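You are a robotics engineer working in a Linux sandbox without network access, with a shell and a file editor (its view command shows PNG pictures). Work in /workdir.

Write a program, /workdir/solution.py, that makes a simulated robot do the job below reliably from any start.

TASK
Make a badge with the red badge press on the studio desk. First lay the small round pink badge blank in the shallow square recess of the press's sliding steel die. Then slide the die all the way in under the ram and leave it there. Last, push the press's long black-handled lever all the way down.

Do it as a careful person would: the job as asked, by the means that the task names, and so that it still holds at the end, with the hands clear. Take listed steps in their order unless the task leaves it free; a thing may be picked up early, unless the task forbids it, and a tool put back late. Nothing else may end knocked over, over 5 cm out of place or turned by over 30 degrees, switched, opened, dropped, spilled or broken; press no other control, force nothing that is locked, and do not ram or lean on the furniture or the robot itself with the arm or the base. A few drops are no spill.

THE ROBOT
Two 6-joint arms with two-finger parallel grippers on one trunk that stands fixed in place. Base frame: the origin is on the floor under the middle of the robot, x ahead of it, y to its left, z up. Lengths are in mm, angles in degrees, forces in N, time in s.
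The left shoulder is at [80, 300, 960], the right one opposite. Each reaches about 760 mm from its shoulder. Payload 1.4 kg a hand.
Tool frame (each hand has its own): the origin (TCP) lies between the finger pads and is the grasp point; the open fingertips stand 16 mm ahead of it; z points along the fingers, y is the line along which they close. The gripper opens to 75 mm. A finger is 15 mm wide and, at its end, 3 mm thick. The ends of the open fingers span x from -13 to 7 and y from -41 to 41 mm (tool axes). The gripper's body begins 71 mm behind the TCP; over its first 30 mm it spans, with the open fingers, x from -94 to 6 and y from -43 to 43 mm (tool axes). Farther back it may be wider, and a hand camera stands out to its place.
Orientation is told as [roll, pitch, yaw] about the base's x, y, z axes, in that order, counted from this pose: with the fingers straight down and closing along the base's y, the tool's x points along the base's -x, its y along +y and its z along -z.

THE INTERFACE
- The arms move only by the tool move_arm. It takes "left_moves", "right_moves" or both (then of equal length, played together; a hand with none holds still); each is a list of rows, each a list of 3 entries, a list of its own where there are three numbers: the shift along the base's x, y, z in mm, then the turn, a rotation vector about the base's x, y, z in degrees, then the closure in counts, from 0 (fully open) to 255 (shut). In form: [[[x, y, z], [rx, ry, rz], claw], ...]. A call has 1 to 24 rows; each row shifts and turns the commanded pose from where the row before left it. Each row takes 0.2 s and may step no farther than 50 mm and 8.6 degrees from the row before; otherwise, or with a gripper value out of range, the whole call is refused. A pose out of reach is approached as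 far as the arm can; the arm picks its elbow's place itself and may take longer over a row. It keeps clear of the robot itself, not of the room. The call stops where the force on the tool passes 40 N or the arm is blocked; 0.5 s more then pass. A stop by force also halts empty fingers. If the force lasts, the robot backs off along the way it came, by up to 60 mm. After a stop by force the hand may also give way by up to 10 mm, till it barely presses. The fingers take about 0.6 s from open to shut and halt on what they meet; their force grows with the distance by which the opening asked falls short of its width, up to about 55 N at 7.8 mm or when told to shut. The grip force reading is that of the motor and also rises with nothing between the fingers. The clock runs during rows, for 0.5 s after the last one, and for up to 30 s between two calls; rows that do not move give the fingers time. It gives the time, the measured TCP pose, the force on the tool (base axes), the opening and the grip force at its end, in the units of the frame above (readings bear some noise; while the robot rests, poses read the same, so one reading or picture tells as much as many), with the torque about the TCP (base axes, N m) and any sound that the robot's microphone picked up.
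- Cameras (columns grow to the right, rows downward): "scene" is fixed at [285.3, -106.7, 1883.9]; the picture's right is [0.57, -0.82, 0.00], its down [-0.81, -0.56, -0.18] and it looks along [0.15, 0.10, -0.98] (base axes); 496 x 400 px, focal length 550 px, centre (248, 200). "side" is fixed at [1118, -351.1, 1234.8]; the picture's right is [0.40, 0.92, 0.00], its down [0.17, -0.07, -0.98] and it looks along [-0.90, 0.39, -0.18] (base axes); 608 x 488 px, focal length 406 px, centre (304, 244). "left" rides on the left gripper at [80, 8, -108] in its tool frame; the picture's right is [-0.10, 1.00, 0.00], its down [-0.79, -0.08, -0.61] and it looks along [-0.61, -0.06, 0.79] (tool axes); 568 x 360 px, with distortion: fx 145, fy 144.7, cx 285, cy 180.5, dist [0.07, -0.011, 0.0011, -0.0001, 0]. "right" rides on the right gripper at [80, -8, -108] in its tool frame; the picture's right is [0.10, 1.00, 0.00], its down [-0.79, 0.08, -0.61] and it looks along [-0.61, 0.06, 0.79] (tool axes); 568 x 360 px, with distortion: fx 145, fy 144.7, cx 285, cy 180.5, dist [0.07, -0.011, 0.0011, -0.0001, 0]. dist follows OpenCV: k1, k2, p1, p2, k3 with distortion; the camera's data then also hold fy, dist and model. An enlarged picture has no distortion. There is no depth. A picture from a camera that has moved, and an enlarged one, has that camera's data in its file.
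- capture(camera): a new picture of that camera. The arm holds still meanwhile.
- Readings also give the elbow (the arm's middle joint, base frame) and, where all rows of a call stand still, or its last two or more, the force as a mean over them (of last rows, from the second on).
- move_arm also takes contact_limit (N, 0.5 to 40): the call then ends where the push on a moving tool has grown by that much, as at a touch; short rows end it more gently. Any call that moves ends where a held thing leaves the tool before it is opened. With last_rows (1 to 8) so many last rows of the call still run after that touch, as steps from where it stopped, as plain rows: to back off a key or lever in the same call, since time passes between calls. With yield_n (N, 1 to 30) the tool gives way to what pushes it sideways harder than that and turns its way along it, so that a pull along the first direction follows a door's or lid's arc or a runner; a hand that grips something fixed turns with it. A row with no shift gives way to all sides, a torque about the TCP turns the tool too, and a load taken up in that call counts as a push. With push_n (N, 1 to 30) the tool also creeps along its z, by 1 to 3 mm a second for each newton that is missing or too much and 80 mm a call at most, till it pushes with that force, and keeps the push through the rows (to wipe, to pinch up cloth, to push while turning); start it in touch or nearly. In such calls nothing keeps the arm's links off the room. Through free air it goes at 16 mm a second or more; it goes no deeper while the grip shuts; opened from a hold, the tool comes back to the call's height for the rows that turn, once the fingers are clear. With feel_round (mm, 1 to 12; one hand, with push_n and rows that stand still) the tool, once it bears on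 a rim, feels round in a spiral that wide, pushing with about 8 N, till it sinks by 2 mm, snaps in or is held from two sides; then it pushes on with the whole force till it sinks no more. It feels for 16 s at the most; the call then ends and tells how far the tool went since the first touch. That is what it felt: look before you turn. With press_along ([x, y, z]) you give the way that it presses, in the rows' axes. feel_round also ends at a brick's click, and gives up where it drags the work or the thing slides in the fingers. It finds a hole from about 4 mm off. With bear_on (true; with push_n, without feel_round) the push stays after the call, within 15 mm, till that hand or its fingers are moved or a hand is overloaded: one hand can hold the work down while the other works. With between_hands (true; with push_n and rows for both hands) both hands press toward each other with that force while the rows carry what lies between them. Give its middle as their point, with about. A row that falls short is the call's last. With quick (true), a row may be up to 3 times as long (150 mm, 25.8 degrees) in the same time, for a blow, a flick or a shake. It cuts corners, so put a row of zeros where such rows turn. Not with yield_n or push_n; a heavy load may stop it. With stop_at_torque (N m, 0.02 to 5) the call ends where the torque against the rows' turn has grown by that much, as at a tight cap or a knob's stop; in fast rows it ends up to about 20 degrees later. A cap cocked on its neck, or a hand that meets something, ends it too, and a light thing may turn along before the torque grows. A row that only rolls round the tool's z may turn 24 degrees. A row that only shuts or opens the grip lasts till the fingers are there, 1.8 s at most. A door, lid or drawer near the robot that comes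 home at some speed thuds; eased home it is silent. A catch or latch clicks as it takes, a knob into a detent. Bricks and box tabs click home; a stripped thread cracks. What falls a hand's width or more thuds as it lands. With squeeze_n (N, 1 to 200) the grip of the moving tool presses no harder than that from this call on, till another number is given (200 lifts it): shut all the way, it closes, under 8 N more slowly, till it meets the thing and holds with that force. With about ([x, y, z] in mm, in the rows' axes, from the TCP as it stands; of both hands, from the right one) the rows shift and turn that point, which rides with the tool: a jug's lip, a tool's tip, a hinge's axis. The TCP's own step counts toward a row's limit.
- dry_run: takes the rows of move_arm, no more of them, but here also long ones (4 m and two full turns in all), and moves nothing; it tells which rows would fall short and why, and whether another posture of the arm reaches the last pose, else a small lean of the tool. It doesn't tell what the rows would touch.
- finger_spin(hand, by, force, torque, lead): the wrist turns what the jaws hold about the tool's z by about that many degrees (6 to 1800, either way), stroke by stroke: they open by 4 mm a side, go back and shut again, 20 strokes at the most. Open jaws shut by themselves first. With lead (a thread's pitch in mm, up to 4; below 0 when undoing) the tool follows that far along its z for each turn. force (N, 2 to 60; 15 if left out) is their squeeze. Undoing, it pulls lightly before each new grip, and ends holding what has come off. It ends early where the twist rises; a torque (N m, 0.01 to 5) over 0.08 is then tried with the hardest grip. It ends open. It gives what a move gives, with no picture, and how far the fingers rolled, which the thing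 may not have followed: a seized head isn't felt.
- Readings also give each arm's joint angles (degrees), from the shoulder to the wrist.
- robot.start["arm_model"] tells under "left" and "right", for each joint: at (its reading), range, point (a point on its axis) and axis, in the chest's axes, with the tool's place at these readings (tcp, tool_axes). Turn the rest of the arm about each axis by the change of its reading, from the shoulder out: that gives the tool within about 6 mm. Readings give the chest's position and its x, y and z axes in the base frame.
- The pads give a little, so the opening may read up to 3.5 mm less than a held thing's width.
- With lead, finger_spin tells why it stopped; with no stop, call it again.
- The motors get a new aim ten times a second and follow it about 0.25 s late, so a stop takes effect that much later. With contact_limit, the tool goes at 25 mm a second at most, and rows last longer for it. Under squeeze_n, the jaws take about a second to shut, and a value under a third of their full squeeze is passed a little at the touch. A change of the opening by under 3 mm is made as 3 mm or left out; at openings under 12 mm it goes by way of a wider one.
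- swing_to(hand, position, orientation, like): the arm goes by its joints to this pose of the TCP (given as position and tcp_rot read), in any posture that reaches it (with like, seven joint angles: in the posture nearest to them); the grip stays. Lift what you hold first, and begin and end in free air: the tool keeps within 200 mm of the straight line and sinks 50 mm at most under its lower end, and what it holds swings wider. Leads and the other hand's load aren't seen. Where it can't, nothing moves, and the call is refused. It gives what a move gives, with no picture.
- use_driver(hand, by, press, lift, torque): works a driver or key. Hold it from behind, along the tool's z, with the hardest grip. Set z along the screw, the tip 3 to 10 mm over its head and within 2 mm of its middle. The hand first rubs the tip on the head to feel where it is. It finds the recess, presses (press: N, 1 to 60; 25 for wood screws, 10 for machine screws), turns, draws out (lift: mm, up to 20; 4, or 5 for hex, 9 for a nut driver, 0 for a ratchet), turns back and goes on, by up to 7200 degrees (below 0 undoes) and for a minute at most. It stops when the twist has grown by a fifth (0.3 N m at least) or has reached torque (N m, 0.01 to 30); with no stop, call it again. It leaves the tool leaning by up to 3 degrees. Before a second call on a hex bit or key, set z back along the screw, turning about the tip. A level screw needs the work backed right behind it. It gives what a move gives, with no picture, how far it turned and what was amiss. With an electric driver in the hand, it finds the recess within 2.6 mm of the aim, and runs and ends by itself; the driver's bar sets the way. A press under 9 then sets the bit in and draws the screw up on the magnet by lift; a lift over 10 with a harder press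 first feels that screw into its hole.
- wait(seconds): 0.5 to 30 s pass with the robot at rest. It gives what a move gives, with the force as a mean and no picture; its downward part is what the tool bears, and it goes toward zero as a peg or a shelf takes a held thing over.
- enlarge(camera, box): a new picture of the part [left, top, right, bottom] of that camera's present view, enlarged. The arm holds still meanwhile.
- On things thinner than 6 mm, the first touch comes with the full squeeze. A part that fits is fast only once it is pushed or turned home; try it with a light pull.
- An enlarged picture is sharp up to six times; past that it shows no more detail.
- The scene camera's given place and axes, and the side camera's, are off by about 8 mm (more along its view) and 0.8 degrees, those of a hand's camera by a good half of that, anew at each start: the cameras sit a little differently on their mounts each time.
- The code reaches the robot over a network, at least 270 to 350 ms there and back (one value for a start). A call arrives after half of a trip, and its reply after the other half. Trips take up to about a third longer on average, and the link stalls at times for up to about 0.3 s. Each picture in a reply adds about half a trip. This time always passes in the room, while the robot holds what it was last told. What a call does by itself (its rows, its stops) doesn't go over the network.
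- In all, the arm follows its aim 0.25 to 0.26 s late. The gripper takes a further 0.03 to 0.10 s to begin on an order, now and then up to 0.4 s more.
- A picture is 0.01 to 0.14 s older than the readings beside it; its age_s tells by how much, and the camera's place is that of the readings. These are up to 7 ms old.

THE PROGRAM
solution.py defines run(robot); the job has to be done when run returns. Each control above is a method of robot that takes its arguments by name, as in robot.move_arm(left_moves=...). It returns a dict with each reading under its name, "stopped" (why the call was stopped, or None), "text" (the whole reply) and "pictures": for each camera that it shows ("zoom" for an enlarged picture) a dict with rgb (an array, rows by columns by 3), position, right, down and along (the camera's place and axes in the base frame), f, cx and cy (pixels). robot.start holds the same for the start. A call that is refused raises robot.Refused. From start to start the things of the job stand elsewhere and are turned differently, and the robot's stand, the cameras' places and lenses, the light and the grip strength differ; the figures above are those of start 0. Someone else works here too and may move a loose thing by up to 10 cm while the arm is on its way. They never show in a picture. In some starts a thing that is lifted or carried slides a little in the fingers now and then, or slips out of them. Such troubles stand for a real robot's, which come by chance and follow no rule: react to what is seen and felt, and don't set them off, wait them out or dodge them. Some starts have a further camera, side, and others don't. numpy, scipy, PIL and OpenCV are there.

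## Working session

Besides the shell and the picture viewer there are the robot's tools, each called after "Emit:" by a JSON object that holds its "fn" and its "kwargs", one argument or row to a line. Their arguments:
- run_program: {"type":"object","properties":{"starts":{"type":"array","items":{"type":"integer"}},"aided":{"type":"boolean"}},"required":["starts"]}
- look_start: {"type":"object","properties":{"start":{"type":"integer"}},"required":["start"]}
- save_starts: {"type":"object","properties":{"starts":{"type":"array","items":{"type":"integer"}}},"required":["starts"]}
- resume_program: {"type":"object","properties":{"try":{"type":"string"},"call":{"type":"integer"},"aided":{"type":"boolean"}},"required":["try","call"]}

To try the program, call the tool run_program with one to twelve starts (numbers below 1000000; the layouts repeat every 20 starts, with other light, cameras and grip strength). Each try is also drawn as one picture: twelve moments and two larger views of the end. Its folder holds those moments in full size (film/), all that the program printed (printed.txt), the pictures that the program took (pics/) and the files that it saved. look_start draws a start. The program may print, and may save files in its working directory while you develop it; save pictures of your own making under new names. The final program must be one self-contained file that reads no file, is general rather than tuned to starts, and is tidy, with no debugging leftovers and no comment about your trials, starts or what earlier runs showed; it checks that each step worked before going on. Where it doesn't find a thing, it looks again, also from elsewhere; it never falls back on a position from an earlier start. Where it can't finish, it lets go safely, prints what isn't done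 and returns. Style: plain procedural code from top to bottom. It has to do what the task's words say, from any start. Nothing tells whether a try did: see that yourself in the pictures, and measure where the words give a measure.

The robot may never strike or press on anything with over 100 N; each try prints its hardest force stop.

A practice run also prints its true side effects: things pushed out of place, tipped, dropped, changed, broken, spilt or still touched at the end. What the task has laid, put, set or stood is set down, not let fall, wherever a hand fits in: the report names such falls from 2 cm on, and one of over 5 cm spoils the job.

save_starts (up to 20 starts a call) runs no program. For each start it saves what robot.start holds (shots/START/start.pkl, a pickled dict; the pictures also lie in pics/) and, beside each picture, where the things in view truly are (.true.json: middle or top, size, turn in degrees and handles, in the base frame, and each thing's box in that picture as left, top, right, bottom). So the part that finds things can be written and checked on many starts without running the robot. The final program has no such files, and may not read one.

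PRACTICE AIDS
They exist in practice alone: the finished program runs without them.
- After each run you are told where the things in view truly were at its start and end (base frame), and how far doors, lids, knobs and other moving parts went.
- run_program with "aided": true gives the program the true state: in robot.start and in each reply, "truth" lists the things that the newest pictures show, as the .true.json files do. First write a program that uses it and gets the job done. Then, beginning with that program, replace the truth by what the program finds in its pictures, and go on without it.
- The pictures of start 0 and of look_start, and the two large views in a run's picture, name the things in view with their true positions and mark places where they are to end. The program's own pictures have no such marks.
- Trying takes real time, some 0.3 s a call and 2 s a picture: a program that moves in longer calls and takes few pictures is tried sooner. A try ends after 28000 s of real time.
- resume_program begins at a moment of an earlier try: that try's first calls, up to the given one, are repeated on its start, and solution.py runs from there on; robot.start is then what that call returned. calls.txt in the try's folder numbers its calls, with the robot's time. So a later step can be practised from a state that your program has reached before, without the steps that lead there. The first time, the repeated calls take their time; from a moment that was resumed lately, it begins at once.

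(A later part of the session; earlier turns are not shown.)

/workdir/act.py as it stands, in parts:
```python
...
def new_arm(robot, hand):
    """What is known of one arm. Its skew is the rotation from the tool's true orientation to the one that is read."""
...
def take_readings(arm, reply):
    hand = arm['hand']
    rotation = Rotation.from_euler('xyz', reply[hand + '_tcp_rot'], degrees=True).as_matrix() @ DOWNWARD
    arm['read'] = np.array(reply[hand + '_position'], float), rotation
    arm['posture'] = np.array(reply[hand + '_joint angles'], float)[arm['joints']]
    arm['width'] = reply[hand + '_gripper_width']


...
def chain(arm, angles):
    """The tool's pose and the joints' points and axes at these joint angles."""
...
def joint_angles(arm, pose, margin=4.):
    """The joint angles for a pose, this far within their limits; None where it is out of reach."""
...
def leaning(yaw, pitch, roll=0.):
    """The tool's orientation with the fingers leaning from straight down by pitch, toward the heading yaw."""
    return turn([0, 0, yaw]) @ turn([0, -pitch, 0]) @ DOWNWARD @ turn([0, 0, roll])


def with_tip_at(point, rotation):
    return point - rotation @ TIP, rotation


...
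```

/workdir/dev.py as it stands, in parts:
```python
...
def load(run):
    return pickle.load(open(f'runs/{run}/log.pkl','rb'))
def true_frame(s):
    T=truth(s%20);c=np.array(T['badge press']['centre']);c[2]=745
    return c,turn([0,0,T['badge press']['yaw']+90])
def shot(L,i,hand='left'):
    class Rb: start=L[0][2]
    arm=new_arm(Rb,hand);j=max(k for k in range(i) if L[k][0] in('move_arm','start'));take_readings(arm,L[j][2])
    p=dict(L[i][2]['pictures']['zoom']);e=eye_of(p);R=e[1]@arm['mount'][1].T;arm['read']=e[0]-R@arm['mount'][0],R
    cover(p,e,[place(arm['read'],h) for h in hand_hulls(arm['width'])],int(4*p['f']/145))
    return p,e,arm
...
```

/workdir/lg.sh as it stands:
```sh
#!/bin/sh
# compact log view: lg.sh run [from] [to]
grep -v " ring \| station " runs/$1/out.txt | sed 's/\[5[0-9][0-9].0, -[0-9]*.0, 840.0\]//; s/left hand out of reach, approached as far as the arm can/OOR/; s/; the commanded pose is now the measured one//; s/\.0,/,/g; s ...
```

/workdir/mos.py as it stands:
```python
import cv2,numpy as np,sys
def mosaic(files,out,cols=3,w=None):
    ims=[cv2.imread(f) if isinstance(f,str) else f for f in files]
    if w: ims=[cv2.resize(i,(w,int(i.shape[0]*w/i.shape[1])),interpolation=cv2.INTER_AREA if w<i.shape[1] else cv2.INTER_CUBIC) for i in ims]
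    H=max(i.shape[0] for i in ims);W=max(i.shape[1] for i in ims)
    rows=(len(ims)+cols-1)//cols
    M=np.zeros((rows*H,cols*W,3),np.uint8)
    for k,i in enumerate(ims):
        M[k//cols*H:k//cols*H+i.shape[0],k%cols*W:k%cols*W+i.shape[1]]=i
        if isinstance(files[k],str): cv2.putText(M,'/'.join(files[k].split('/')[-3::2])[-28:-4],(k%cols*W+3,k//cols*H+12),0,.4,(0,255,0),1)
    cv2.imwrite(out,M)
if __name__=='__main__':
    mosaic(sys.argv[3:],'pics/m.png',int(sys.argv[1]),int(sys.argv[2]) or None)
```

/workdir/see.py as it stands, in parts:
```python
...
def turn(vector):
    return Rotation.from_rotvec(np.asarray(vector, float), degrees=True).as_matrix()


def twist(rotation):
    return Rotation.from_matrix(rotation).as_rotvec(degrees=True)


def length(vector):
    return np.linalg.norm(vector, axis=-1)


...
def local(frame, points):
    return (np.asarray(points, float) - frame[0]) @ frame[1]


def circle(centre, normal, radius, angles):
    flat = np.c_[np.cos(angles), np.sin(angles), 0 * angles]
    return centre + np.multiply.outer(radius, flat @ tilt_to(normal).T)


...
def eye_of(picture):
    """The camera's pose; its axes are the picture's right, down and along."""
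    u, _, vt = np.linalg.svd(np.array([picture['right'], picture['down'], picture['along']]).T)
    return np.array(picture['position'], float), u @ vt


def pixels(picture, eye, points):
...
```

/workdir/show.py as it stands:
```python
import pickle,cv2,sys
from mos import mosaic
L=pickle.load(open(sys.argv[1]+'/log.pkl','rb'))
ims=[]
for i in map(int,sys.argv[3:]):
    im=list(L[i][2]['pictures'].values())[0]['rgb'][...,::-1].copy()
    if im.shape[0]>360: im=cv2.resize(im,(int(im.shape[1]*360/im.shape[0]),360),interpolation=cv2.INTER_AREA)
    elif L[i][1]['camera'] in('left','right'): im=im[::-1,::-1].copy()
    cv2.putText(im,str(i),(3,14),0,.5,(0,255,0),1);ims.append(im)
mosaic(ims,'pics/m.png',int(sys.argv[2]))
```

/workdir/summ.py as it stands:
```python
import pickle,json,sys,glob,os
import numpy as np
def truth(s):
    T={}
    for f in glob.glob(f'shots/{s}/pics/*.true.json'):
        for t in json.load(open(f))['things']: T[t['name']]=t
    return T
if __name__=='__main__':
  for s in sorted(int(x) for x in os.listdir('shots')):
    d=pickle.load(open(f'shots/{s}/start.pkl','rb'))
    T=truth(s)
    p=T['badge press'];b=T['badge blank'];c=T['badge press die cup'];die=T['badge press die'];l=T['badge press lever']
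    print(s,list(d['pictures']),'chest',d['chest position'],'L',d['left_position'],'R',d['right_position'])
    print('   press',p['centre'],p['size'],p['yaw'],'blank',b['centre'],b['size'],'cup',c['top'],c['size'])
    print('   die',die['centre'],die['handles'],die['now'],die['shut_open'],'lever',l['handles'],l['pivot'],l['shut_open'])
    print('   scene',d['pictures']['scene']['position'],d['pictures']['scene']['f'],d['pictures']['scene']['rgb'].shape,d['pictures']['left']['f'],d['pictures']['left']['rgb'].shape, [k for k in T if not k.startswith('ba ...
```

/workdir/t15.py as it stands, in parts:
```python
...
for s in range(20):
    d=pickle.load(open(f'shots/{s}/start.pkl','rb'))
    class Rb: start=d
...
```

```bash
cd /workdir && ./lg.sh 016_start2 | tail -n 90; grep station runs/016_start2/out.txt
```

```text
#1 afar scene [445.37 302.64 735.89] 0.80
#3 blank afar scene [410.03 437.55 738.75] 1.00
#4   truth 6.70 [405, 434, 747.0] 0 0.00 -0.00 [440, 300, 840.0]
#4 travel [-117.97 11.02 132.18] miss [-0.56 1.19 -0.07]
#5 P10 0.92 slide 0.15 shift [-4.07 -1.53 19.08] turn [0.19 -2.36 -0.86]
#7 travel [-45.64 130.91 66.41] miss [2.59 0.38 2.32]
#11 tips True True
#11 lens [-3.43 1.80 6.36 0.16] res [0.77 0.22 -1.15 -0.10 -0.16 -0.12 0.54 -0.00]
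#12 seat [50.33 140.46 -41.23] tilt 0.93
#12 pick 22.14 28.00 askew False
#16 grasp error [6.26 -0.78 9.27] slope -1.24
#18 grasp error [0.19 -0.50 0.16] slope 0.06
#19   truth 28.60 [405, 435, 747.0] 0 0.00 -0.00 [440, 300, 840.0]
#19 closed 37.00
#20   truth 30.10 [397, 432, 753.0] 1 0.00 -0.00 [440, 300, 840.0]
#21   truth 31.30 [404, 434, 762.0] 0 0.00 -0.00 [440, 300, 840.0]
#22 held [-3.05 -0.01 -2.85] [0.14 0.00] 37.00
#23   truth 34.50 [335, 369, 808.0] 0 0.00 -0.00 [440, 300, 840.0]
#24   truth 36.60 [353, 304, 812.0] 1 0.00 -0.00 [440, 300, 840.0]
#25 held [-3.07 -0.02 -2.80] [-0.60 0.39] 37.00
#26 P0 0.82 slide -0.05 shift [6.68 -3.49 -4.83] turn [-1.23 -0.04 -0.16]
#26 place error [-6.86 4.05] gap 26.25 slope 1.21
#27   truth 40.30 [367, 299, 795.0] 1 0.00 -0.00 [440, 300, 840.0]
#28 held [-3.06 -0.01 -2.81] [-0.90 -0.05] 37.00
#29 P0 0.87 slide 0.03 shift [-0.60 0.60 -0.28] turn [-0.06 -0.01 0.16]
#29 place error [6.86 -1.41] gap 8.69 slope 0.61
#30   truth 44.00 [359, 299, 788.0] 3 -0.00 -0.00 [440, 300, 840.0]
#31 held [-2.60 -0.09 -2.73] [-2.59 1.16] 37.00
#32 P0 0.82 slide 0.02 shift [-0.03 0.42 -0.17] turn [-0.01 0.00 0.10]
#32 place error [-1.55 -1.27] gap 1.79 slope 0.01
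#33   truth 47.70 [359, 300, 787.0] 3 -0.00 -0.00 [440, 300, 840.0]
#34 held [-2.61 -0.09 -2.70] [-2.66 1.29] 37.00
#35 P0 0.79 slide -0.04 shift [0.15 -0.13 -0.20] turn [-0.01 -0.02 -0.03]
#35 place error [-1.04 -0.24] gap 0.91 slope -0.11
#36   truth 51.40 [361, 298, 789.0] 3 -0.00 -0.00 [440, 300, 840.0]
#37 held [-2.59 -0.09 -2.73] [-2.57 1.17] 37.00
#38 P0 0.86 slide 0.13 shift [0.21 0.27 0.03] turn [0.04 -0.01 0.05]
#38 place error [0.17 -1.63] gap 3.06 slope -0.07
#39   truth 55.10 [360, 300, 789.0] 3 -0.00 -0.00 [440, 300, 840.0]
#40 held [-2.63 -0.10 -2.67] [-2.64 1.25] 37.00
#41 P0 0.83 slide 0.13 shift [-0.39 0.04 0.34] turn [0.02 0.02 -0.02]
#41 place error [0.02 -0.18] gap 2.56 slope -0.11
#42   truth 57.50 [361, 300, 784.0] 0 0.00 -0.00 [440, 300, 840.0]
#45 P0 0.92 slide 0.13 shift [0.49 -0.63 -0.08] turn [-0.02 -0.03 -0.09]
#46 seat [0.42 -0.29 0.78] tilt 0.11
#47 travel [-133.97 0.00 97.26] miss [2.94 1.82 3.11]
#50 knob 15.80 [-131.63 0.16 47.31]
#51   truth 70.70 [377, 300, 784.0] 0 16.70 -0.00 [440, 300, 840.0]
#52   truth 71.70 [397, 300, 784.0] 0 36.70 -0.00 [440, 300, 840.0]
#53   truth 72.80 [416, 300, 784.0] 0 55.10 -0.00 [440, 300, 840.0]
#54   truth 73.90 [435, 300, 784.0] 0 74.40 -0.00 [440, 300, 840.0]
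#55   truth 75.00 [454, 300, 784.0] 0 93.50 -0.00 [440, 300, 840.0]
#56   truth 76.10 [473, 300, 784.0] 0 112.30 -0.00 [440, 300, 840.0]
#57   truth 77.80 [475, 300, 784.0] 0 114.30 -0.00 [440, 300, 840.0]
#57 stop force 3.83 behind -2.90 off [2.90 0.39 4.63]
#58   truth 79.50 [476, 300, 784.0] 0 115.00 -0.00 [440, 300, 840.0]
#58 stop force 5.83 behind -4.40 off [4.40 0.49 4.93]
#59 stop force 7.83 behind -4.90 off [4.90 -0.11 5.43]
#60 stop force 9.83 behind -5.90 off [5.90 0.59 6.43]
#60 home True
#64 travel [-117.97 11.02 132.18] miss [-3.32 -0.25 -1.42]
#65 P0 0.80 slide 115.95 shift [0.03 1.62 2.04] turn [0.31 -0.05 0.04]
#68 fork [1.44 -28.40 350.91] 30.40
#69   truth 101.70 [476, 300, 784.0] 0 115.00 0.60 [440, 300, 840.0]
#70   truth 102.90 [476, 300, 784.0] 0 115.00 5.60 [440, 300, 840.0]
#71   truth 104.20 [476, 300, 784.0] 0 115.00 13.30 [440, 300, 840.0]
#72   truth 105.50 [476, 300, 784.0] 0 115.00 21.50 [440, 300, 840.0]
#73   truth 106.70 [476, 300, 784.0] 0 115.00 29.30 [440, 300, 840.0]
#74   truth 107.80 [476, 300, 784.0] 0 115.00 34.30 [440, 300, 840.0]
#75   truth 108.90 [476, 300, 784.0] 0 115.00 40.20 [440, 300, 840.0]
#76   truth 110.10 [476, 300, 784.0] 0 115.00 45.90 [440, 300, 840.0]
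#77   truth 111.40 [476, 300, 784.0] 0 115.00 51.00 [440, 300, 840.0]
#78   truth 112.80 [476, 300, 784.0] 0 115.00 51.10 [440, 300, 840.0]
#78 stop force 6.11 behind -0.39 off [-13.96 1.04 0.53]
#79 stop force 8.11 behind -0.81 off [-14.26 0.84 0.13]
#80 stop force 10.11 behind -1.94 off [-14.76 0.54 -0.97]
#80 down True
#81   truth 121.50 [476, 300, 784.0] 0 115.00 4.00 [440, 300, 840.0]
#82   truth 123.40 [476, 300, 784.0] 0 115.00 -0.00 [440, 300, 840.0]
#51 station force 2.12 behind 1.00 off [-1.00 0.67 0.12]
#52 station force 2.09 behind -0.26 off [0.26 0.21 0.87]
#53 station force 2.09 behind -0.01 off [0.01 0.06 1.65]
#54 station force 2.02 behind -0.55 off [0.55 -0.20 2.47]
#55 station force 1.90 behind -0.98 off [0.98 -0.35 3.33]
#56 station force 1.83 behind -0.60 off [0.60 0.49 4.23]
#69 station force 3.79 behind 14.91 off [5.36 -0.46 16.63]
#70 station force 5.98 behind 18.26 off [6.17 -0.60 19.35]
#71 station force 7.18 behind 9.98 off [-1.36 -0.55 13.71]
#72 station force 6.92 behind -2.13 off [-10.38 -0.10 4.04]
#73 station force 5.76 behind -9.69 off [-15.54 0.14 -3.06]
#74 station force 5.03 behind -6.05 off [-14.65 0.37 -0.89]
#75 station force 4.47 behind -4.66 off [-14.31 0.70 -0.95]
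#76 station force 4.07 behind -3.41 off [-14.29 1.03 -1.07]
#77 station force 4.11 behind 0.35 off [-13.26 1.04 1.23]
```

```bash
cd /workdir && python3 show.py runs/016_start8 3 10 12 13 16 18 20 && cat t17.py && python3 - <<'E'
import pickle
L=pickle.load(open('/workdir/runs/016_start8/log.pkl','rb'))
for i in range(0,22): print(i,L[i][0],L[i][1].get('camera'))
E
```

```text
from dev import *
ims=[]
for run,shift,idx in (('016_start12',[2.61,-1.71,5.58],(9,11,42)),('016_start11',[-8.17,-3.05,8.34],(11,13,17,19,44,50))):
  L=load(run)
  for i in idx:
    p,e,arm=shot(L,i);arm['lens shift']=np.array(shift);eye=hand_eye(arm)
    im=(255*(p['rgb'][...,::-1]/255.)**.7).astype(np.uint8).copy()
    for q in pixels(p,eye,place(tool_of(arm),fingertips(arm['width']))): cv2.circle(im,tuple(np.rint(q).astype(int)),2,(0,255,0),-1)
    im=im[::-1,::-1].copy();cv2.putText(im,f'{i} w{arm["width"]}',(3,14),0,.5,(0,255,0),1);ims.append(im)
mosaic(ims,'pics/m.png',3)
0 start None
1 capture scene
2 capture scene
3 enlarge scene
4 move_arm None
5 enlarge left
6 move_arm None
7 move_arm None
8 move_arm None
9 move_arm None
10 enlarge left
11 move_arm None
12 enlarge left
13 enlarge left
14 move_arm None
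15 move_arm None
16 enlarge left
17 move_arm None
18 enlarge left
19 move_arm None
20 enlarge left
21 move_arm None
```

View /workdir/pics/m.png

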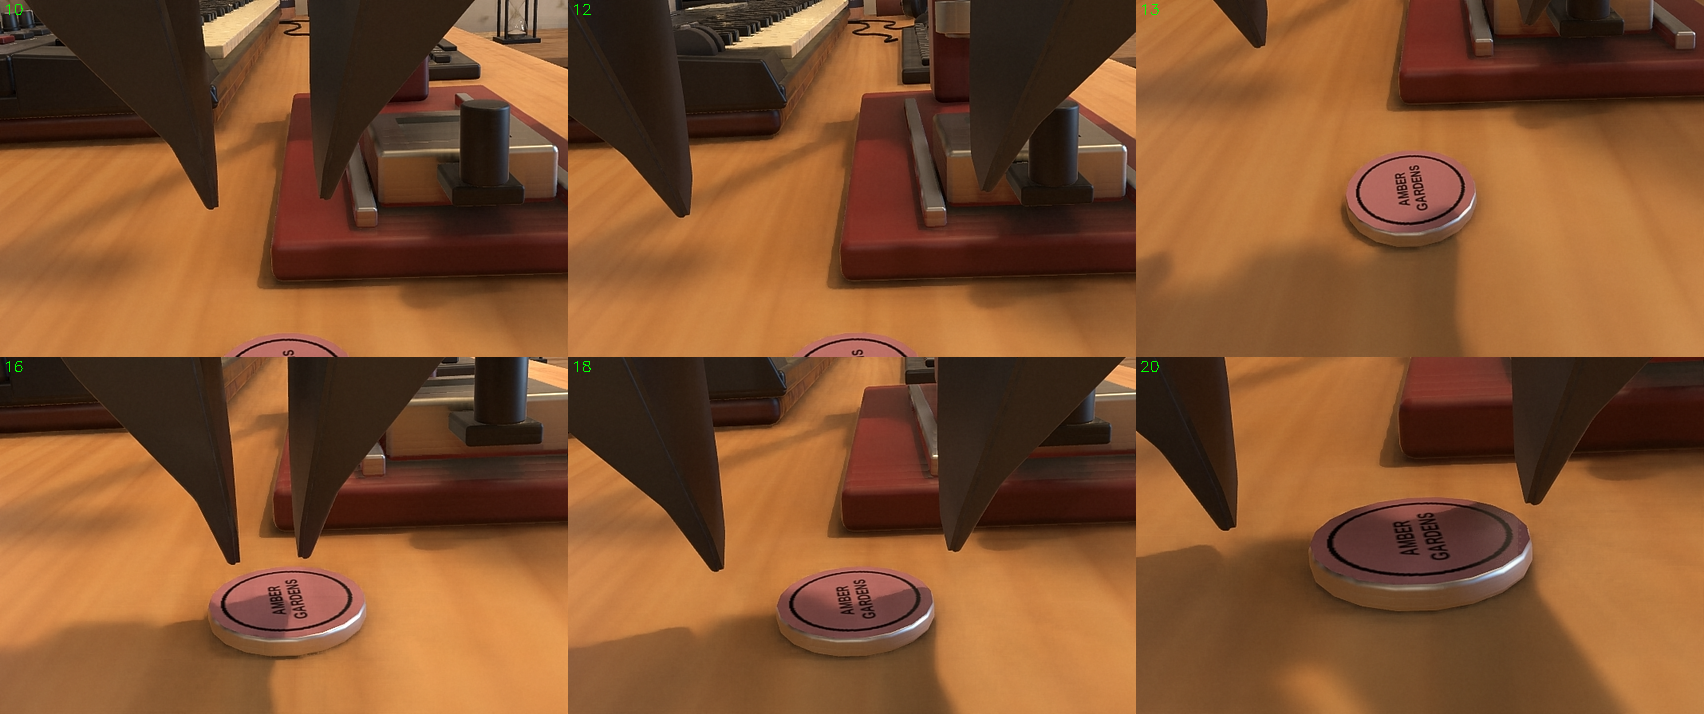

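```bash
cd /workdir && cat > t18.py <<'E'
from dev import *
ims=[]
for s in (0,1,2,4,7,8,11,15):
    S=pickle.load(open(f'shots/{s}/start.pkl','rb'))
    im=S['pictures']['scene']['rgb'][...,::-1].copy()
    p=S['pictures']['scene'];e=eye_of(p)
    for x in range(200,900,100):
        for y in range(-600,700,100):
            q=pixels(p,e,np.array([x,y,745.]));cv2.circle(im,tuple(np.rint(q).astype(int)),1 if (x,y)!=(400,0) else 3,(0,255,0),-1)
    cv2.putText(im,str(s),(3,14),0,.5,(0,255,0),1);ims.append(im)
mosaic(ims,'pics/m.png',4)
E
python3 t18.py
```

```text
(no output)
```

View /workdir/pics/m.png

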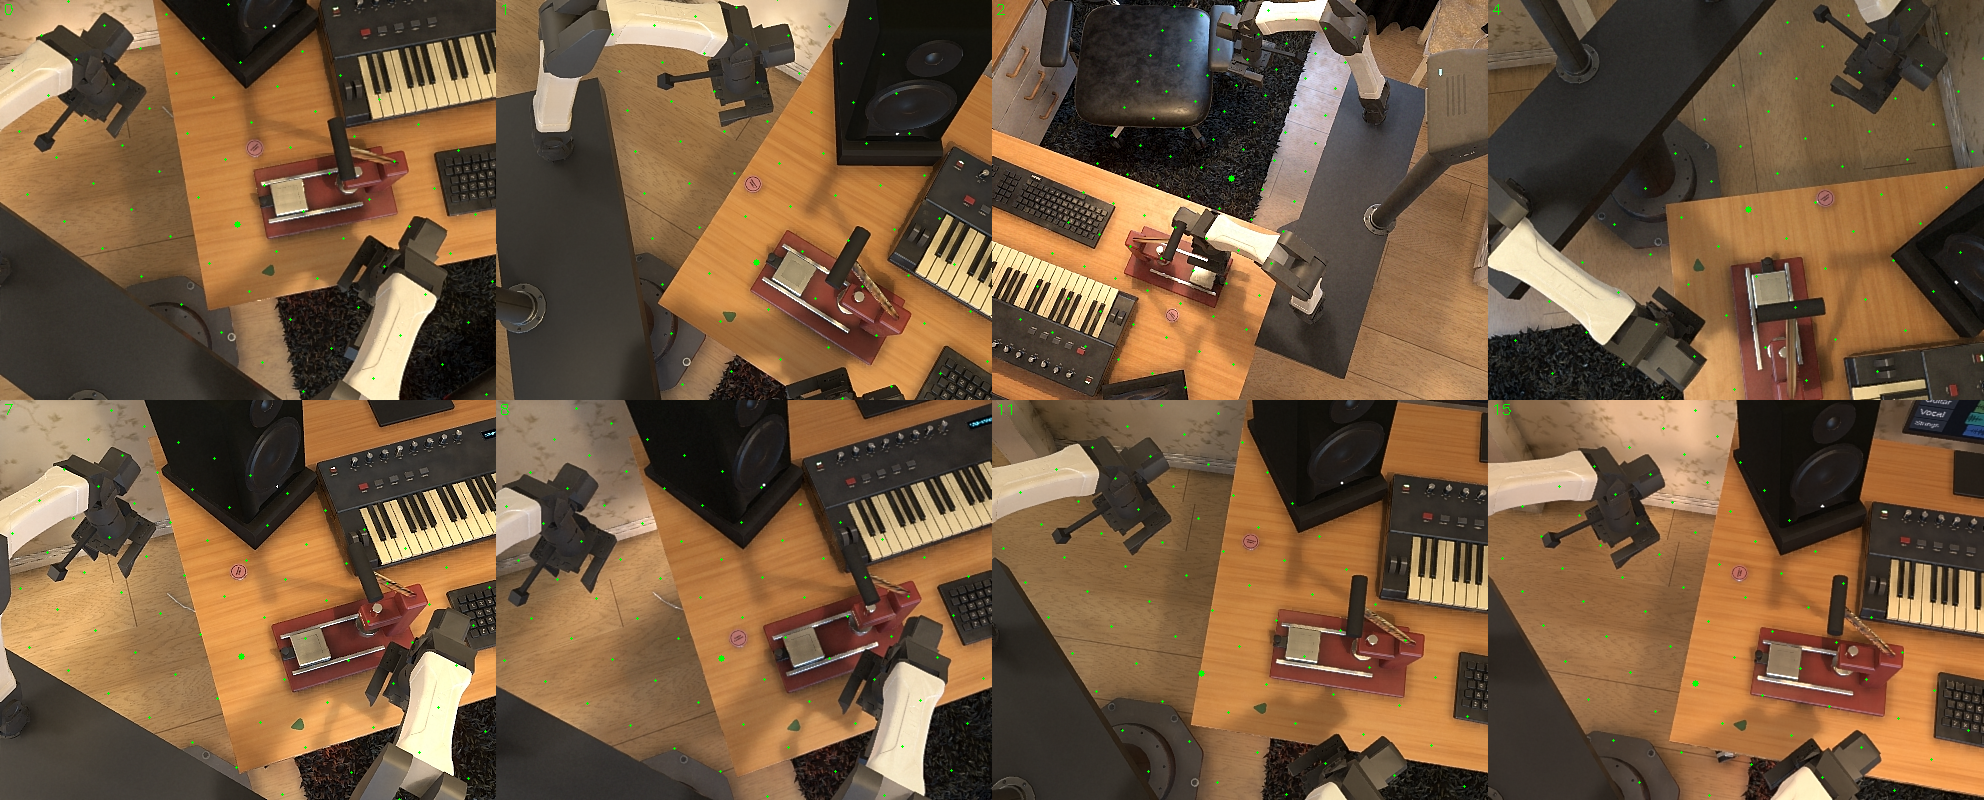

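```bash
cd /workdir && ls runs/016_start12 runs/016_start12/film; ./lg.sh 016_start12 0 60 | head -70; cat runs/016_start12/calls.txt | sed -n '28,40p' | cut -c1-200
```

```text
runs/016_start12:
calls.txt
film
film.png
log.pkl
out.txt
pics
printed.txt
solution.py

runs/016_start12/film:
00_0s.png
01_14s.png
02_45s.png
03_69s.png
04_104s.png
05_123s.png
06_165s.png
07_190s.png
08_248s.png
09_281s.png
10_365s.png
11_401s.png
#1 afar scene [534.70 -165.09 749.91] 0.92
#3 blank afar scene [572.81 11.94 753.18] 1.00
#4   truth 7.70 [562, 6, 747.0] 0 0.00 -0.00 
#4 travel [-117.97 11.02 132.18] miss [2.51 0.17 3.61]
#5 P10 0.90 slide 0.60 shift [11.46 -27.61 13.77] turn [-3.71 -3.33 -0.33]
#7 travel [-108.36 150.15 66.41] miss [0.84 -0.36 3.60]
#11 tips True True
#11 lens [2.61 -1.71 5.58 -0.35] res [1.08 -0.22 -1.02 -0.13 -0.42 0.19 0.36 0.16]
#12 seat [-16.98 160.96 -42.46] tilt 0.93
#12 pick -31.22 28.00 askew False
#13   truth 18.90 [625, 26, 747.0] 0 0.00 -0.00 
#14   truth 21.40 [655, 35, 747.0] 0 0.00 -0.00 
#17 blank afar scene [435.69 -95.28 577.67] 0.29
#18 blank afar scene [430.46 -92.15 712.47] 0.21
#19 blank afar scene [474.95 -55.68 574.16] 0.29
#21 blank afar left [655.96 23.06 760.29] 1.00
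#23 travel [-70.28 236.72 66.18] miss [-6.48 2.29 -17.47]
#24 seat [34.05 251.27 -38.39] tilt 1.65
#24 pick -24.65 38.00 askew False
#28 grasp error [5.12 -0.65 19.98] slope -1.34
#30 grasp error [7.41 -3.81 11.19] slope -0.20
#32 grasp error [5.62 -4.24 10.27] slope 0.05
#34 grasp error [-1.08 -7.72 0.06] slope -0.51
#35   !! ['stopped in row 3 (left hand): the force on the tool passed its limit at 40 N (the readings are from after the stop); th
#35   truth 46.90 [655, 34, 747.0] 0 0.00 -0.00 
#36 grasp error [-1.43 -7.68 -0.54] slope -0.66
#37   !! ['stopped in row 3 (left hand): the force on the tool passed its limit at 40 N (the readings are from after the stop); th
#38 grasp error [2.66 -7.51 1.64] slope -0.47
#40 grasp error [-0.58 -6.99 -0.45] slope -0.20
#42 grasp error [-1.38 -6.44 0.13] slope -0.46
#43   truth 60.10 [655, 35, 747.0] 0 0.00 -0.00 
#43 closed 0.00
#45   !! ['stopped in row 3 (left hand): the force on the tool passed its limit at 40 N (the readings are from after the stop); th
#47 blank afar scene [434.69 -94.10 610.64] 0.25
#48 blank afar scene [436.02 -94.57 585.85] 0.24
#49 blank afar scene [474.87 -55.60 573.54] 0.34
#51 blank afar left [670.67 18.78 767.12] 1.00
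#52   !! ['OOR: row 2 (row 2: the arm is stretched; short by 11.0 mm and 0.0 degrees)', 'stopped in row 3 (left hand): the force o
#53 travel [-43.62 250.69 65.57] miss [-8.47 1.98 -20.56]
#56 blank afar scene [435.73 -94.21 591.62] 0.23
#57 blank afar scene [436.00 -94.59 584.95] 0.25
#58 blank afar scene [474.73 -55.61 572.97] 0.33
#60 blank afar left [661.83 23.63 765.58] 1.00
28 36.5 s enlarge
29 39.1 s move_arm
30 39.5 s enlarge
31 42.1 s move_arm
32 42.4 s enlarge
33 45.0 s move_arm
34 45.4 s enlarge
35 46.9 s move_arm
36 47.3 s enlarge
37 49.2 s move_arm
38 49.5 s enlarge
39 52.3 s move_arm
40 52.6 s enlarge
```

```bash
cd /workdir && python3 - <<'E'
import cv2
from mos import mosaic
ims=[cv2.imread(f'runs/016_start12/film/{n}.png') for n in ('02_45s','03_69s','04_104s','05_123s')]
print(ims[0].shape)
mosaic(ims,'pics/m.png',2)
E
python3 - <<'E'
import sys; sys.path.insert(0,'/workdir')
import os; os.chdir('/workdir')
from summ import truth
T=truth(12)
for k,v in T.items(): print(k,{a:b for a,b in v.items() if a in('centre','size','yaw','top','tilt')})
E
```

```text
(400, 640, 3)
badge blank {'centre': [562.0, 6.0, 747.0], 'size': [39.0, 39.0, 4.0], 'yaw': -161.0, 'tilt': 0}
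badge press die cup {'top': [467.0, -113.0, 782.0], 'size': [41.0, 41.0], 'yaw': -135.0}
badge press die {'centre': [463.0, -110.0, 774.0]}
badge press lever {'centre': [522.0, -169.0, 1084.0]}
badge press ram {'centre': [548.0, -194.0, 845.0]}
badge press {'centre': [523.0, -170.0, 840.0], 'size': [150.0, 280.0, 190.0], 'yaw': -135.0, 'tilt': 0}
plectrum {'centre': [319.0, -162.0, 746.0], 'size': [23.0, 27.0, 1.0], 'yaw': -135.0, 'tilt': 0}
near monitor speaker {'centre': [764.0, 244.0, 960.0], 'size': [200.0, 250.0, 335.0], 'yaw': -14.0, 'tilt': 9}
speaker wedge {'centre': [757.0, 218.0, 781.0], 'size': [210.0, 300.0, 72.0], 'yaw': -14.0, 'tilt': 0}
keyboard pitch wheel {'centre': [716.0, -91.0, 804.0]}
keyboard modulation wheel {'centre': [731.0, -106.0, 804.0]}
c two key {'centre': [748.0, -129.0, 798.0]}
d two key {'centre': [761.0, -152.0, 798.0]}
space bar {'centre': [732.0, -509.0, 764.0]}
e two key {'centre': [784.0, -164.0, 798.0]}
f two key {'centre': [798.0, -178.0, 798.0]}
```

View /workdir/pics/m.png

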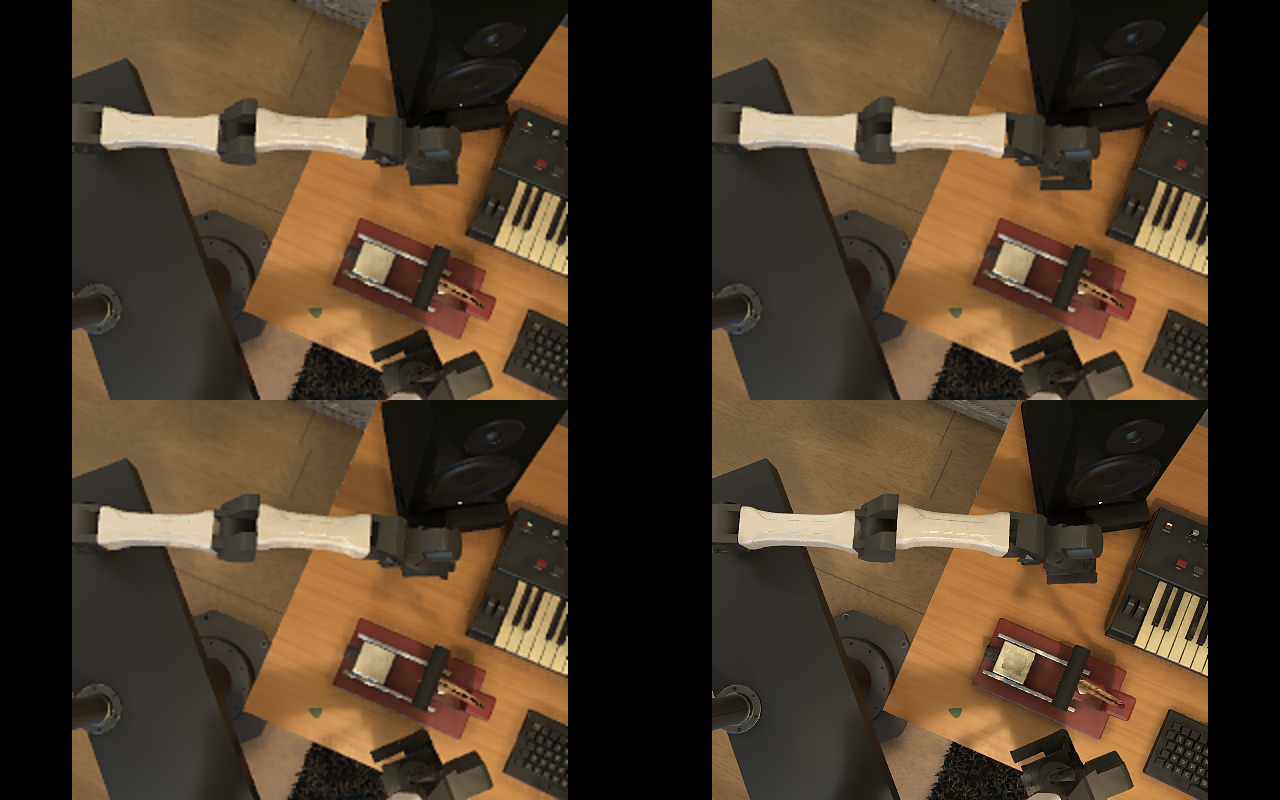

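```bash
cd /workdir && python3 show.py runs/016_start12 3 24 28 32 34 38 42; grep -E "^#(2[3-9]|3[0-9]|4[0-3]) " runs/016_start12/out.txt | grep ring; python3 - <<'E'
import pickle
L=pickle.load(open('/workdir/runs/016_start12/log.pkl','rb'))
for i in range(22,46):
    n,k,r=L[i]
    if n=='move_arm': print(i,r['left_position'],r['left_tcp_rot'],r['left_contact_force'],r['left_gripper_width'],r['left_joint angles'])
E
```

```text
#24 ring [663.32 23.19 762.14] [-1.07 -1.26] share 1.00
#28 ring [665.62 22.50 762.19] [-0.96 -1.20] share 1.00
#30 ring [664.68 22.12 761.42] [0.17 -0.12] share 1.00
#32 ring [666.85 21.63 760.78] [0.07 -0.02] share 1.00
#34 ring [669.70 21.35 760.15] [0.02 -0.12] share 1.00
#36 ring [669.90 18.11 763.93] [-0.28 0.19] share 1.00
#38 ring [660.50 20.06 752.58] [1.44 -0.65] share 1.00
#40 ring [665.82 20.28 764.13] [-1.52 0.64] share 1.00
#42 ring [669.04 19.99 764.03] [-0.02 -0.06] share 1.00
22 [635.0, 31.7, 854.4] [-2.1, -38.7, -24.3] [-13.6, 4.9, -1.0] 69.6 [24.5, 69.3, 0.0, 30.9, 41.1, 88.0, 0.1]
23 [628.8, 32.7, 808.3] [-2.9, -36.1, -23.6] [12.5, -5.5, -1.0] 69.6 [24.5, 71.5, 0.0, 35.8, 36.5, 87.6, 0.7]
25 [662.2, 21.9, 812.5] [-2.9, -44.1, -23.3] [-15.3, 5.6, 1.1] 53.7 [24.2, 75.5, 0.0, 30.7, 29.7, 87.7, 0.6]
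26 [662.6, 24.1, 799.7] [-2.5, -43.8, -23.5] [-2.9, -0.5, 2.6] 53.7 [24.0, 76.6, 0.0, 31.2, 28.4, 87.9, 0.4]
27 [664.6, 22.0, 795.5] [-2.6, -44.5, -23.5] [-4.0, 1.1, 2.6] 53.7 [24.2, 77.0, 0.0, 31.8, 26.8, 87.9, 0.5]
29 [664.7, 17.9, 786.1] [-0.9, -44.8, -24.6] [-13.2, 5.2, 3.2] 53.7 [24.8, 78.2, 0.0, 31.6, 25.4, 89.2, 0.1]
31 [665.3, 17.6, 784.4] [-0.6, -44.6, -25.1] [-13.1, 4.4, 4.9] 53.4 [24.8, 79.3, 0.0, 29.7, 26.5, 89.2, -0.2]
33 [660.9, 17.0, 773.8] [-1.1, -43.2, -25.2] [-17.3, 4.7, 5.3] 53.4 [24.9, 80.7, 0.0, 28.4, 27.6, 88.6, -0.2]
35 [660.8, 14.8, 777.0] [-1.4, -43.7, -25.5] [-11.5, 5.2, 1.1] 53.7 [25.0, 80.0, 0.0, 29.3, 27.0, 88.3, -0.3]
37 [658.5, 12.8, 775.2] [-1.2, -43.2, -25.4] [-5.3, 2.1, 0.6] 53.7 [25.3, 80.2, 0.0, 29.2, 27.4, 88.7, 0.0]
39 [657.6, 16.9, 777.2] [-0.8, -43.0, -24.7] [10.3, -5.9, -0.2] 53.7 [25.2, 78.8, 0.0, 31.4, 26.8, 89.5, 0.4]
41 [660.4, 17.2, 778.1] [-1.1, -43.2, -24.7] [11.9, -7.8, -0.6] 53.4 [25.0, 80.2, 0.0, 28.4, 28.2, 89.1, 0.2]
43 [662.8, 23.7, 782.2] [-0.6, -43.2, -24.3] [-4.4, 0.4, -0.1] 0.0 [24.5, 79.3, 0.0, 29.4, 28.1, 89.5, 0.1]
44 [661.7, 17.5, 784.9] [-1.7, -43.6, -24.2] [2.4, -3.6, -0.1] 54.0 [24.8, 79.4, 0.0, 28.7, 28.3, 88.7, 0.4]
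45 [654.3, 21.0, 793.7] [-1.5, -41.6, -24.6] [-6.2, 3.6, -0.3] 54.3 [24.8, 77.9, 0.0, 28.7, 31.9, 88.7, 0.1]
```

View /workdir/pics/m.png

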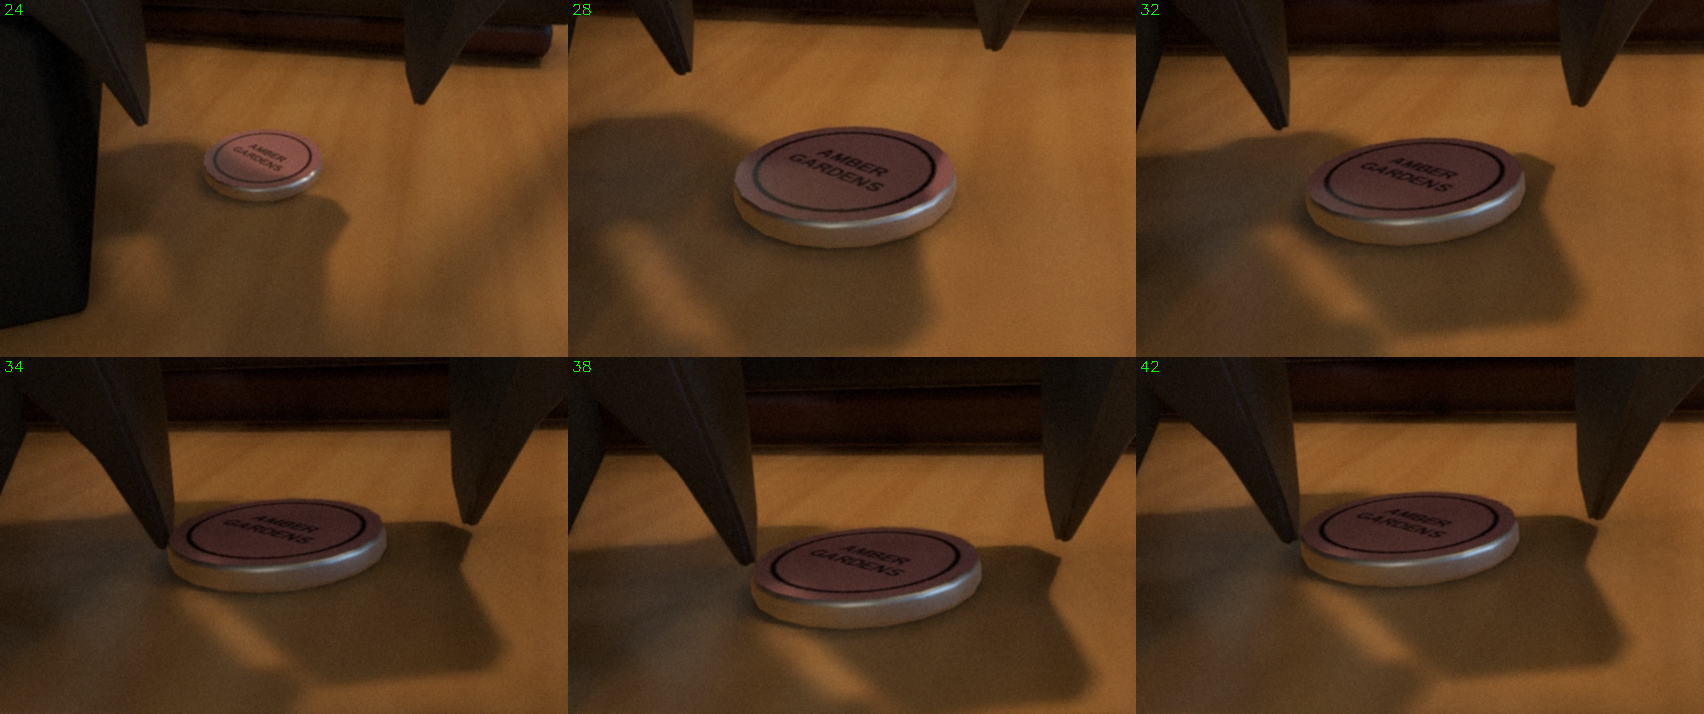

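```bash
cd /workdir && cat > t19.py <<'E'
from dev import *
S=pickle.load(open('shots/0/start.pkl','rb'))
class Rb: start=S
arm=new_arm(Rb,'left')
print(arm['limits'].T, arm['angles']); print(arm['points']); print(arm['axes'])
for e in (2,8,12,14,16,18,20,24,28,32,36,40,50):
    a=arm['angles'].copy();a[2]=e;_,P,_=chain(arm,a);print(e,round(length(P[3]-P[1]),1),end='; ')
print()
for pitch in (30,38,44,48,52):
    out=[]
    for dev in (0,15,30,45):
      for emin in (24,32):
        best=0
        for r in range(500,760,4):
            a=joint_angles(arm,with_tip_at(np.array([80+r,300,745.]),leaning(dev,pitch)),2.)
            if a is not None and a[2]>=emin: best=r
        out.append(best)
    print(pitch,out)
for s in range(20):
    T=truth(s);F=true_frame(s);b=np.array(T['badge blank']['centre']);w=T.get('speaker wedge')
    d=None
    if w:
        q=local((np.array(w['centre']),turn([0,0,w['yaw']])),b)[:2];d=length(np.maximum(np.abs(q)-np.array(w['size'][:2])/2,0)).round()
    print(s,F[0][:2],'blank uv',local(F,b)[:2].round(),'r',length(b[:2]-[80,300]).round(),'wedge',d, 'side' in pickle.load(open(f'shots/{s}/start.pkl','rb'))['pictures'])
E
python3 t19.py
```

```text
[[-148.  -88.    2.  -88.    2. -118.]
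 [ 173.  118.  175.   88.  178.  118.]] [ 0.31 26.73 93.23 60.1  90.3  -0.36]
[[  60.   299.9  919.1]
 [  80.   299.8  960. ]
 [ 198.7  299.1 1195.8]
 [ 441.   297.8 1125.4]
 [ 480.4  297.6 1051.4]
 [ 440.9  298.  1016.1]]
[[ 0.    0.   -1.  ]
 [ 0.01  1.    0.  ]
 [ 0.01  1.    0.  ]
 [ 0.01  1.    0.  ]
 [ 1.   -0.01 -0.  ]
 [ 0.   -0.01  1.  ]]
2 513.6; 8 515.7; 12 516.3; 14 516.3; 16 516.2; 18 516.0; 20 515.5; 24 514.3; 28 512.3; 32 509.8; 36 506.6; 40 502.8; 50 490.7; 
30 [596, 592, 592, 588, 584, 580, 568, 564]
38 [628, 624, 624, 620, 612, 608, 592, 588]
44 [652, 648, 648, 644, 636, 628, 612, 604]
48 [668, 664, 664, 660, 648, 644, 620, 616]
52 [684, 680, 676, 672, 660, 656, 632, 628]
0 [ 559. -134.] blank uv [-127.  122.] r 541.0 wedge 135.0 True
1 [523. -99.] blank uv [-254.  124.] r 375.0 wedge 188.0 True
2 [440. 300.] blank uv [-35. 134.] r 352.0 wedge None True
3 [ 559. -134.] blank uv [-158.  117.] r 510.0 wedge 145.0 True
4 [ 594. -170.] blank uv [-258.  144.] r 471.0 wedge None True
5 [ 559. -134.] blank uv [-208.  194.] r 492.0 wedge 107.0 True
6 [ 594. -170.] blank uv [-191.  175.] r 545.0 wedge None True
7 [ 523. -170.] blank uv [-171.  218.] r 514.0 wedge 63.0 True
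8 [ 559. -205.] blank uv [-197.   68.] r 502.0 wedge 204.0 True
9 [ 559. -205.] blank uv [-230.  158.] r 486.0 wedge 147.0 True
10 [ 559. -134.] blank uv [-265.   98.] r 402.0 wedge 214.0 True
11 [ 629. -134.] blank uv [-223.  222.] r 561.0 wedge None True
12 [ 523. -170.] blank uv [-97. 152.] r 565.0 wedge 108.0 True
13 [ 559. -134.] blank uv [-164.  184.] r 528.0 wedge 85.0 True
14 [523. -99.] blank uv [-233.  113.] r 390.0 wedge 182.0 True
15 [ 629. -134.] blank uv [-206.  198.] r 563.0 wedge None True
16 [ 559. -134.] blank uv [-229.  209.] r 481.0 wedge 117.0 True
17 [ 629. -134.] blank uv [-196.  162.] r 555.0 wedge None True
18 [ 629. -134.] blank uv [-209.  155.] r 541.0 wedge None True
19 [523. -99.] blank uv [-180.  134.] r 447.0 wedge 136.0 True
```

```bash
cd /workdir && grep -n "fork" runs/016_start12/out.txt; awk '/ fork /{f=1} f' runs/016_start12/out.txt | cut -c1-150 | sed 's/\[[0-9.]*, [-0-9.]*, 78[0-9].0\] 0 //' ; echo; awk '/ fork /{f=1} f' runs/016_start11/out.txt | cut -c1-150 | sed 's/\[[0-9.]*, [-0-9.]*, 78[0-9].0\] 0 //; s/\[629.0, -134.0, 840.0\]//'
```

```text
295:#298 fork [10.35 -27.93 375.86] 32.40
#298 fork [10.35 -27.93 375.86] 32.40
#299   !! ['left hand out of reach, approached as far as the arm can: row 1 (row 1: the arm would meet the other arm; short by 16.0 mm and 3.0 degrees
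#299 station force 5.00 behind 37.03 off [8.81 -8.79 42.33]
#300   truth 370.50 115.00 0.80 [523.0, -170.0, 840.0]
#300 station force 8.00 behind 45.68 off [14.13 -15.90 42.87]
#301   truth 372.00 115.00 7.70 [523.0, -170.0, 840.0]
#301 station force 11.00 behind 40.34 off [10.13 -13.01 38.41]
#302   truth 373.50 115.00 17.00 [523.0, -170.0, 840.0]
#302 station force 13.79 behind 23.25 off [1.66 -4.65 24.69]
#303   truth 374.90 115.00 29.10 [523.0, -170.0, 840.0]
#303 station force 12.75 behind -8.71 off [-11.19 9.53 -2.41]
#304   truth 376.00 115.00 35.20 [523.0, -170.0, 840.0]
#304 station force 11.65 behind -9.11 off [-11.22 9.57 -4.14]
#305   truth 377.00 115.00 38.70 [523.0, -170.0, 840.0]
#305 station force 11.84 behind 1.57 off [-8.22 6.26 4.40]
#306   truth 378.20 115.00 43.50 [523.0, -170.0, 840.0]
#306 station force 12.54 behind 5.79 off [-7.32 5.44 7.38]
#307   truth 379.40 115.00 49.40 [523.0, -170.0, 840.0]
#307 station force 13.19 behind 5.46 off [-7.58 5.36 6.08]
#308   truth 381.10 115.00 51.00 [523.0, -170.0, 840.0]
#308 stop force 15.19 behind -2.17 off [-9.48 6.56 -1.42]
#309   truth 382.80 115.00 51.10 [523.0, -170.0, 840.0]
#309 stop force 17.19 behind -2.66 off [-10.08 5.96 -1.92]
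#310 stop force 19.19 behind -3.79 off [-10.68 6.06 -3.02]
#311 stop force 21.19 behind -4.19 off [-10.98 5.66 -3.42]
#311 down True
#312   truth 391.80 115.00 8.40 [523.0, -170.0, 840.0]
#313   !! ['left hand out of reach, approached as far as the arm can: row 13 (row 13: the arm would meet the other arm; short by 10.0 mm and 2.0 degre
#313   truth 395.20 [549.0, -196.0, 788.0] 2 115.00 -0.00 [526.0, -172.0, 844.0]
#314   truth 396.50 [549.0, -197.0, 790.0] 3 115.00 -0.00 [527.0, -174.0, 848.0]
#315   truth 397.50 [548.0, -196.0, 786.0] 1 115.00 -0.00 [525.0, -172.0, 843.0]
#316   truth 400.50 115.00 -0.00 [523.0, -170.0, 840.0]

#183 fork [18.22 -26.96 374.60] 30.80
#184   truth 242.40 115.00 1.60 
#184 station force 2.93 behind 7.74 off [2.47 -2.08 8.13]
#185   truth 243.90 115.00 6.00 
#185 station force 4.48 behind 12.96 off [2.30 -0.82 15.79]
#186   truth 245.30 115.00 11.50 
#186 station force 6.80 behind 19.27 off [2.91 -0.75 22.41]
#187   truth 246.80 115.00 18.70 
#187 station force 7.61 behind 6.75 off [-1.95 2.47 9.95]
#188   truth 248.00 115.00 24.50 
#188 station force 8.59 behind 8.21 off [-2.81 3.48 11.40]
#189   truth 249.20 115.00 32.50 
#189 station force 8.43 behind -1.33 off [-8.00 8.99 3.15]
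#190   truth 250.40 115.00 39.60 
#190 station force 7.76 behind -5.56 off [-11.50 9.99 -1.64]
#191   truth 251.50 115.00 41.80 
#191 station force 9.08 behind 10.94 off [-9.58 7.36 13.10]
#192   truth 252.70 115.00 50.80 
#192 station force 9.08 behind 0.05 off [-11.56 10.60 1.09]
#193   truth 254.40 115.00 51.10 
#193 stop force 11.08 behind -2.10 off [-12.96 12.40 -0.91]
#194 stop force 13.08 behind -2.54 off [-12.86 11.40 -1.41]
#195 stop force 15.08 behind -3.75 off [-13.46 13.00 -2.51]
#196   truth 259.30 115.00 51.20 
#196 stop force 17.08 behind -3.99 off [-12.86 12.50 -2.81]
#196 down True
#197   truth 265.00 115.00 16.10 
#198   truth 268.40 115.00 -0.00 
```

```bash
cd /workdir && cat > t20.py <<'E'
from dev import *
import glob,os
for run in sorted(os.listdir('runs')):
    if not os.path.exists(f'runs/{run}/log.pkl'): continue
    try: L=load(run)
    except Exception as e: continue
    if not isinstance(L,list) or not isinstance(L[0],tuple) or L[0][0]!='start' or 'arm_model' not in L[0][2]: continue
    class Rb: start=L[0][2]
    arm=new_arm(Rb,'left');aim=arm['read'];rows=[]
    for i,(n,k,r) in enumerate(L):
        if n!='move_arm' or 'left_moves' not in k: continue
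        before=arm['read']
        for row in k['left_moves']: aim=aim[0]+row[0],turn(row[1])@aim[1]
        take_readings(arm,r)
        if r['stopped'] and 'block' in r['stopped']: arm['read']=before
        d=length(aim[0]-arm['read'][0]);a=length(twist(aim[1]@arm['read'][1].T))
        if r['stopped'] and 'block' in r['stopped'] or d>45:
            q=joint_angles(arm,aim,-2.);q0=joint_angles(arm,arm['read'],-2)
            rows.append(f"{i} n{len(k['left_moves'])} d{d:.0f} a{a:.0f} {None if q is None or q0 is None else (q-q0).round()} F{np.round(r['left_contact_force'])} {(r['stopped'] or '')[:70]}")
        take_readings(arm,r)
        if r['stopped']: aim=arm['read']
    if rows and run>='013': print(run); print('\n'.join(rows[-7:] if run!='016_start8' else rows))
E
python3 t20.py
```

```text
013_start0
221 n2 d54 a8 [-0.  5. -0.  2. -3.  1.] F[-7.  8. 10.] 
222 n1 d66 a9 [-0.  7. -1.  2. -3.  0.] F[-6.  8. 15.] 
223 n5 d86 a12 [-0.  8.  1.  3. -4.  1.] F[-3.  2. 20.] 
224 n4 d96 a14 [-0.  9.  1.  3. -5.  1.] F[-3.  5. 22.] 
225 n4 d106 a15 [-0.  9.  2.  3. -5.  1.] F[-6.  6. 23.] 
226 n4 d113 a17 [-0. 10.  2.  4. -6.  1.] F[-4.  4. 25.] 
227 n4 d118 a18 [-0. 10.  3.  4. -6.  1.] F[-5.  6. 25.] Traceback (most recent call last):
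  File "/workdir/t20.py", line 9, in <module>
    arm=new_arm(Rb,'left');aim=arm['read'];rows=[]
  File "<string>", line 15, in new_arm
KeyError: 'left'
```

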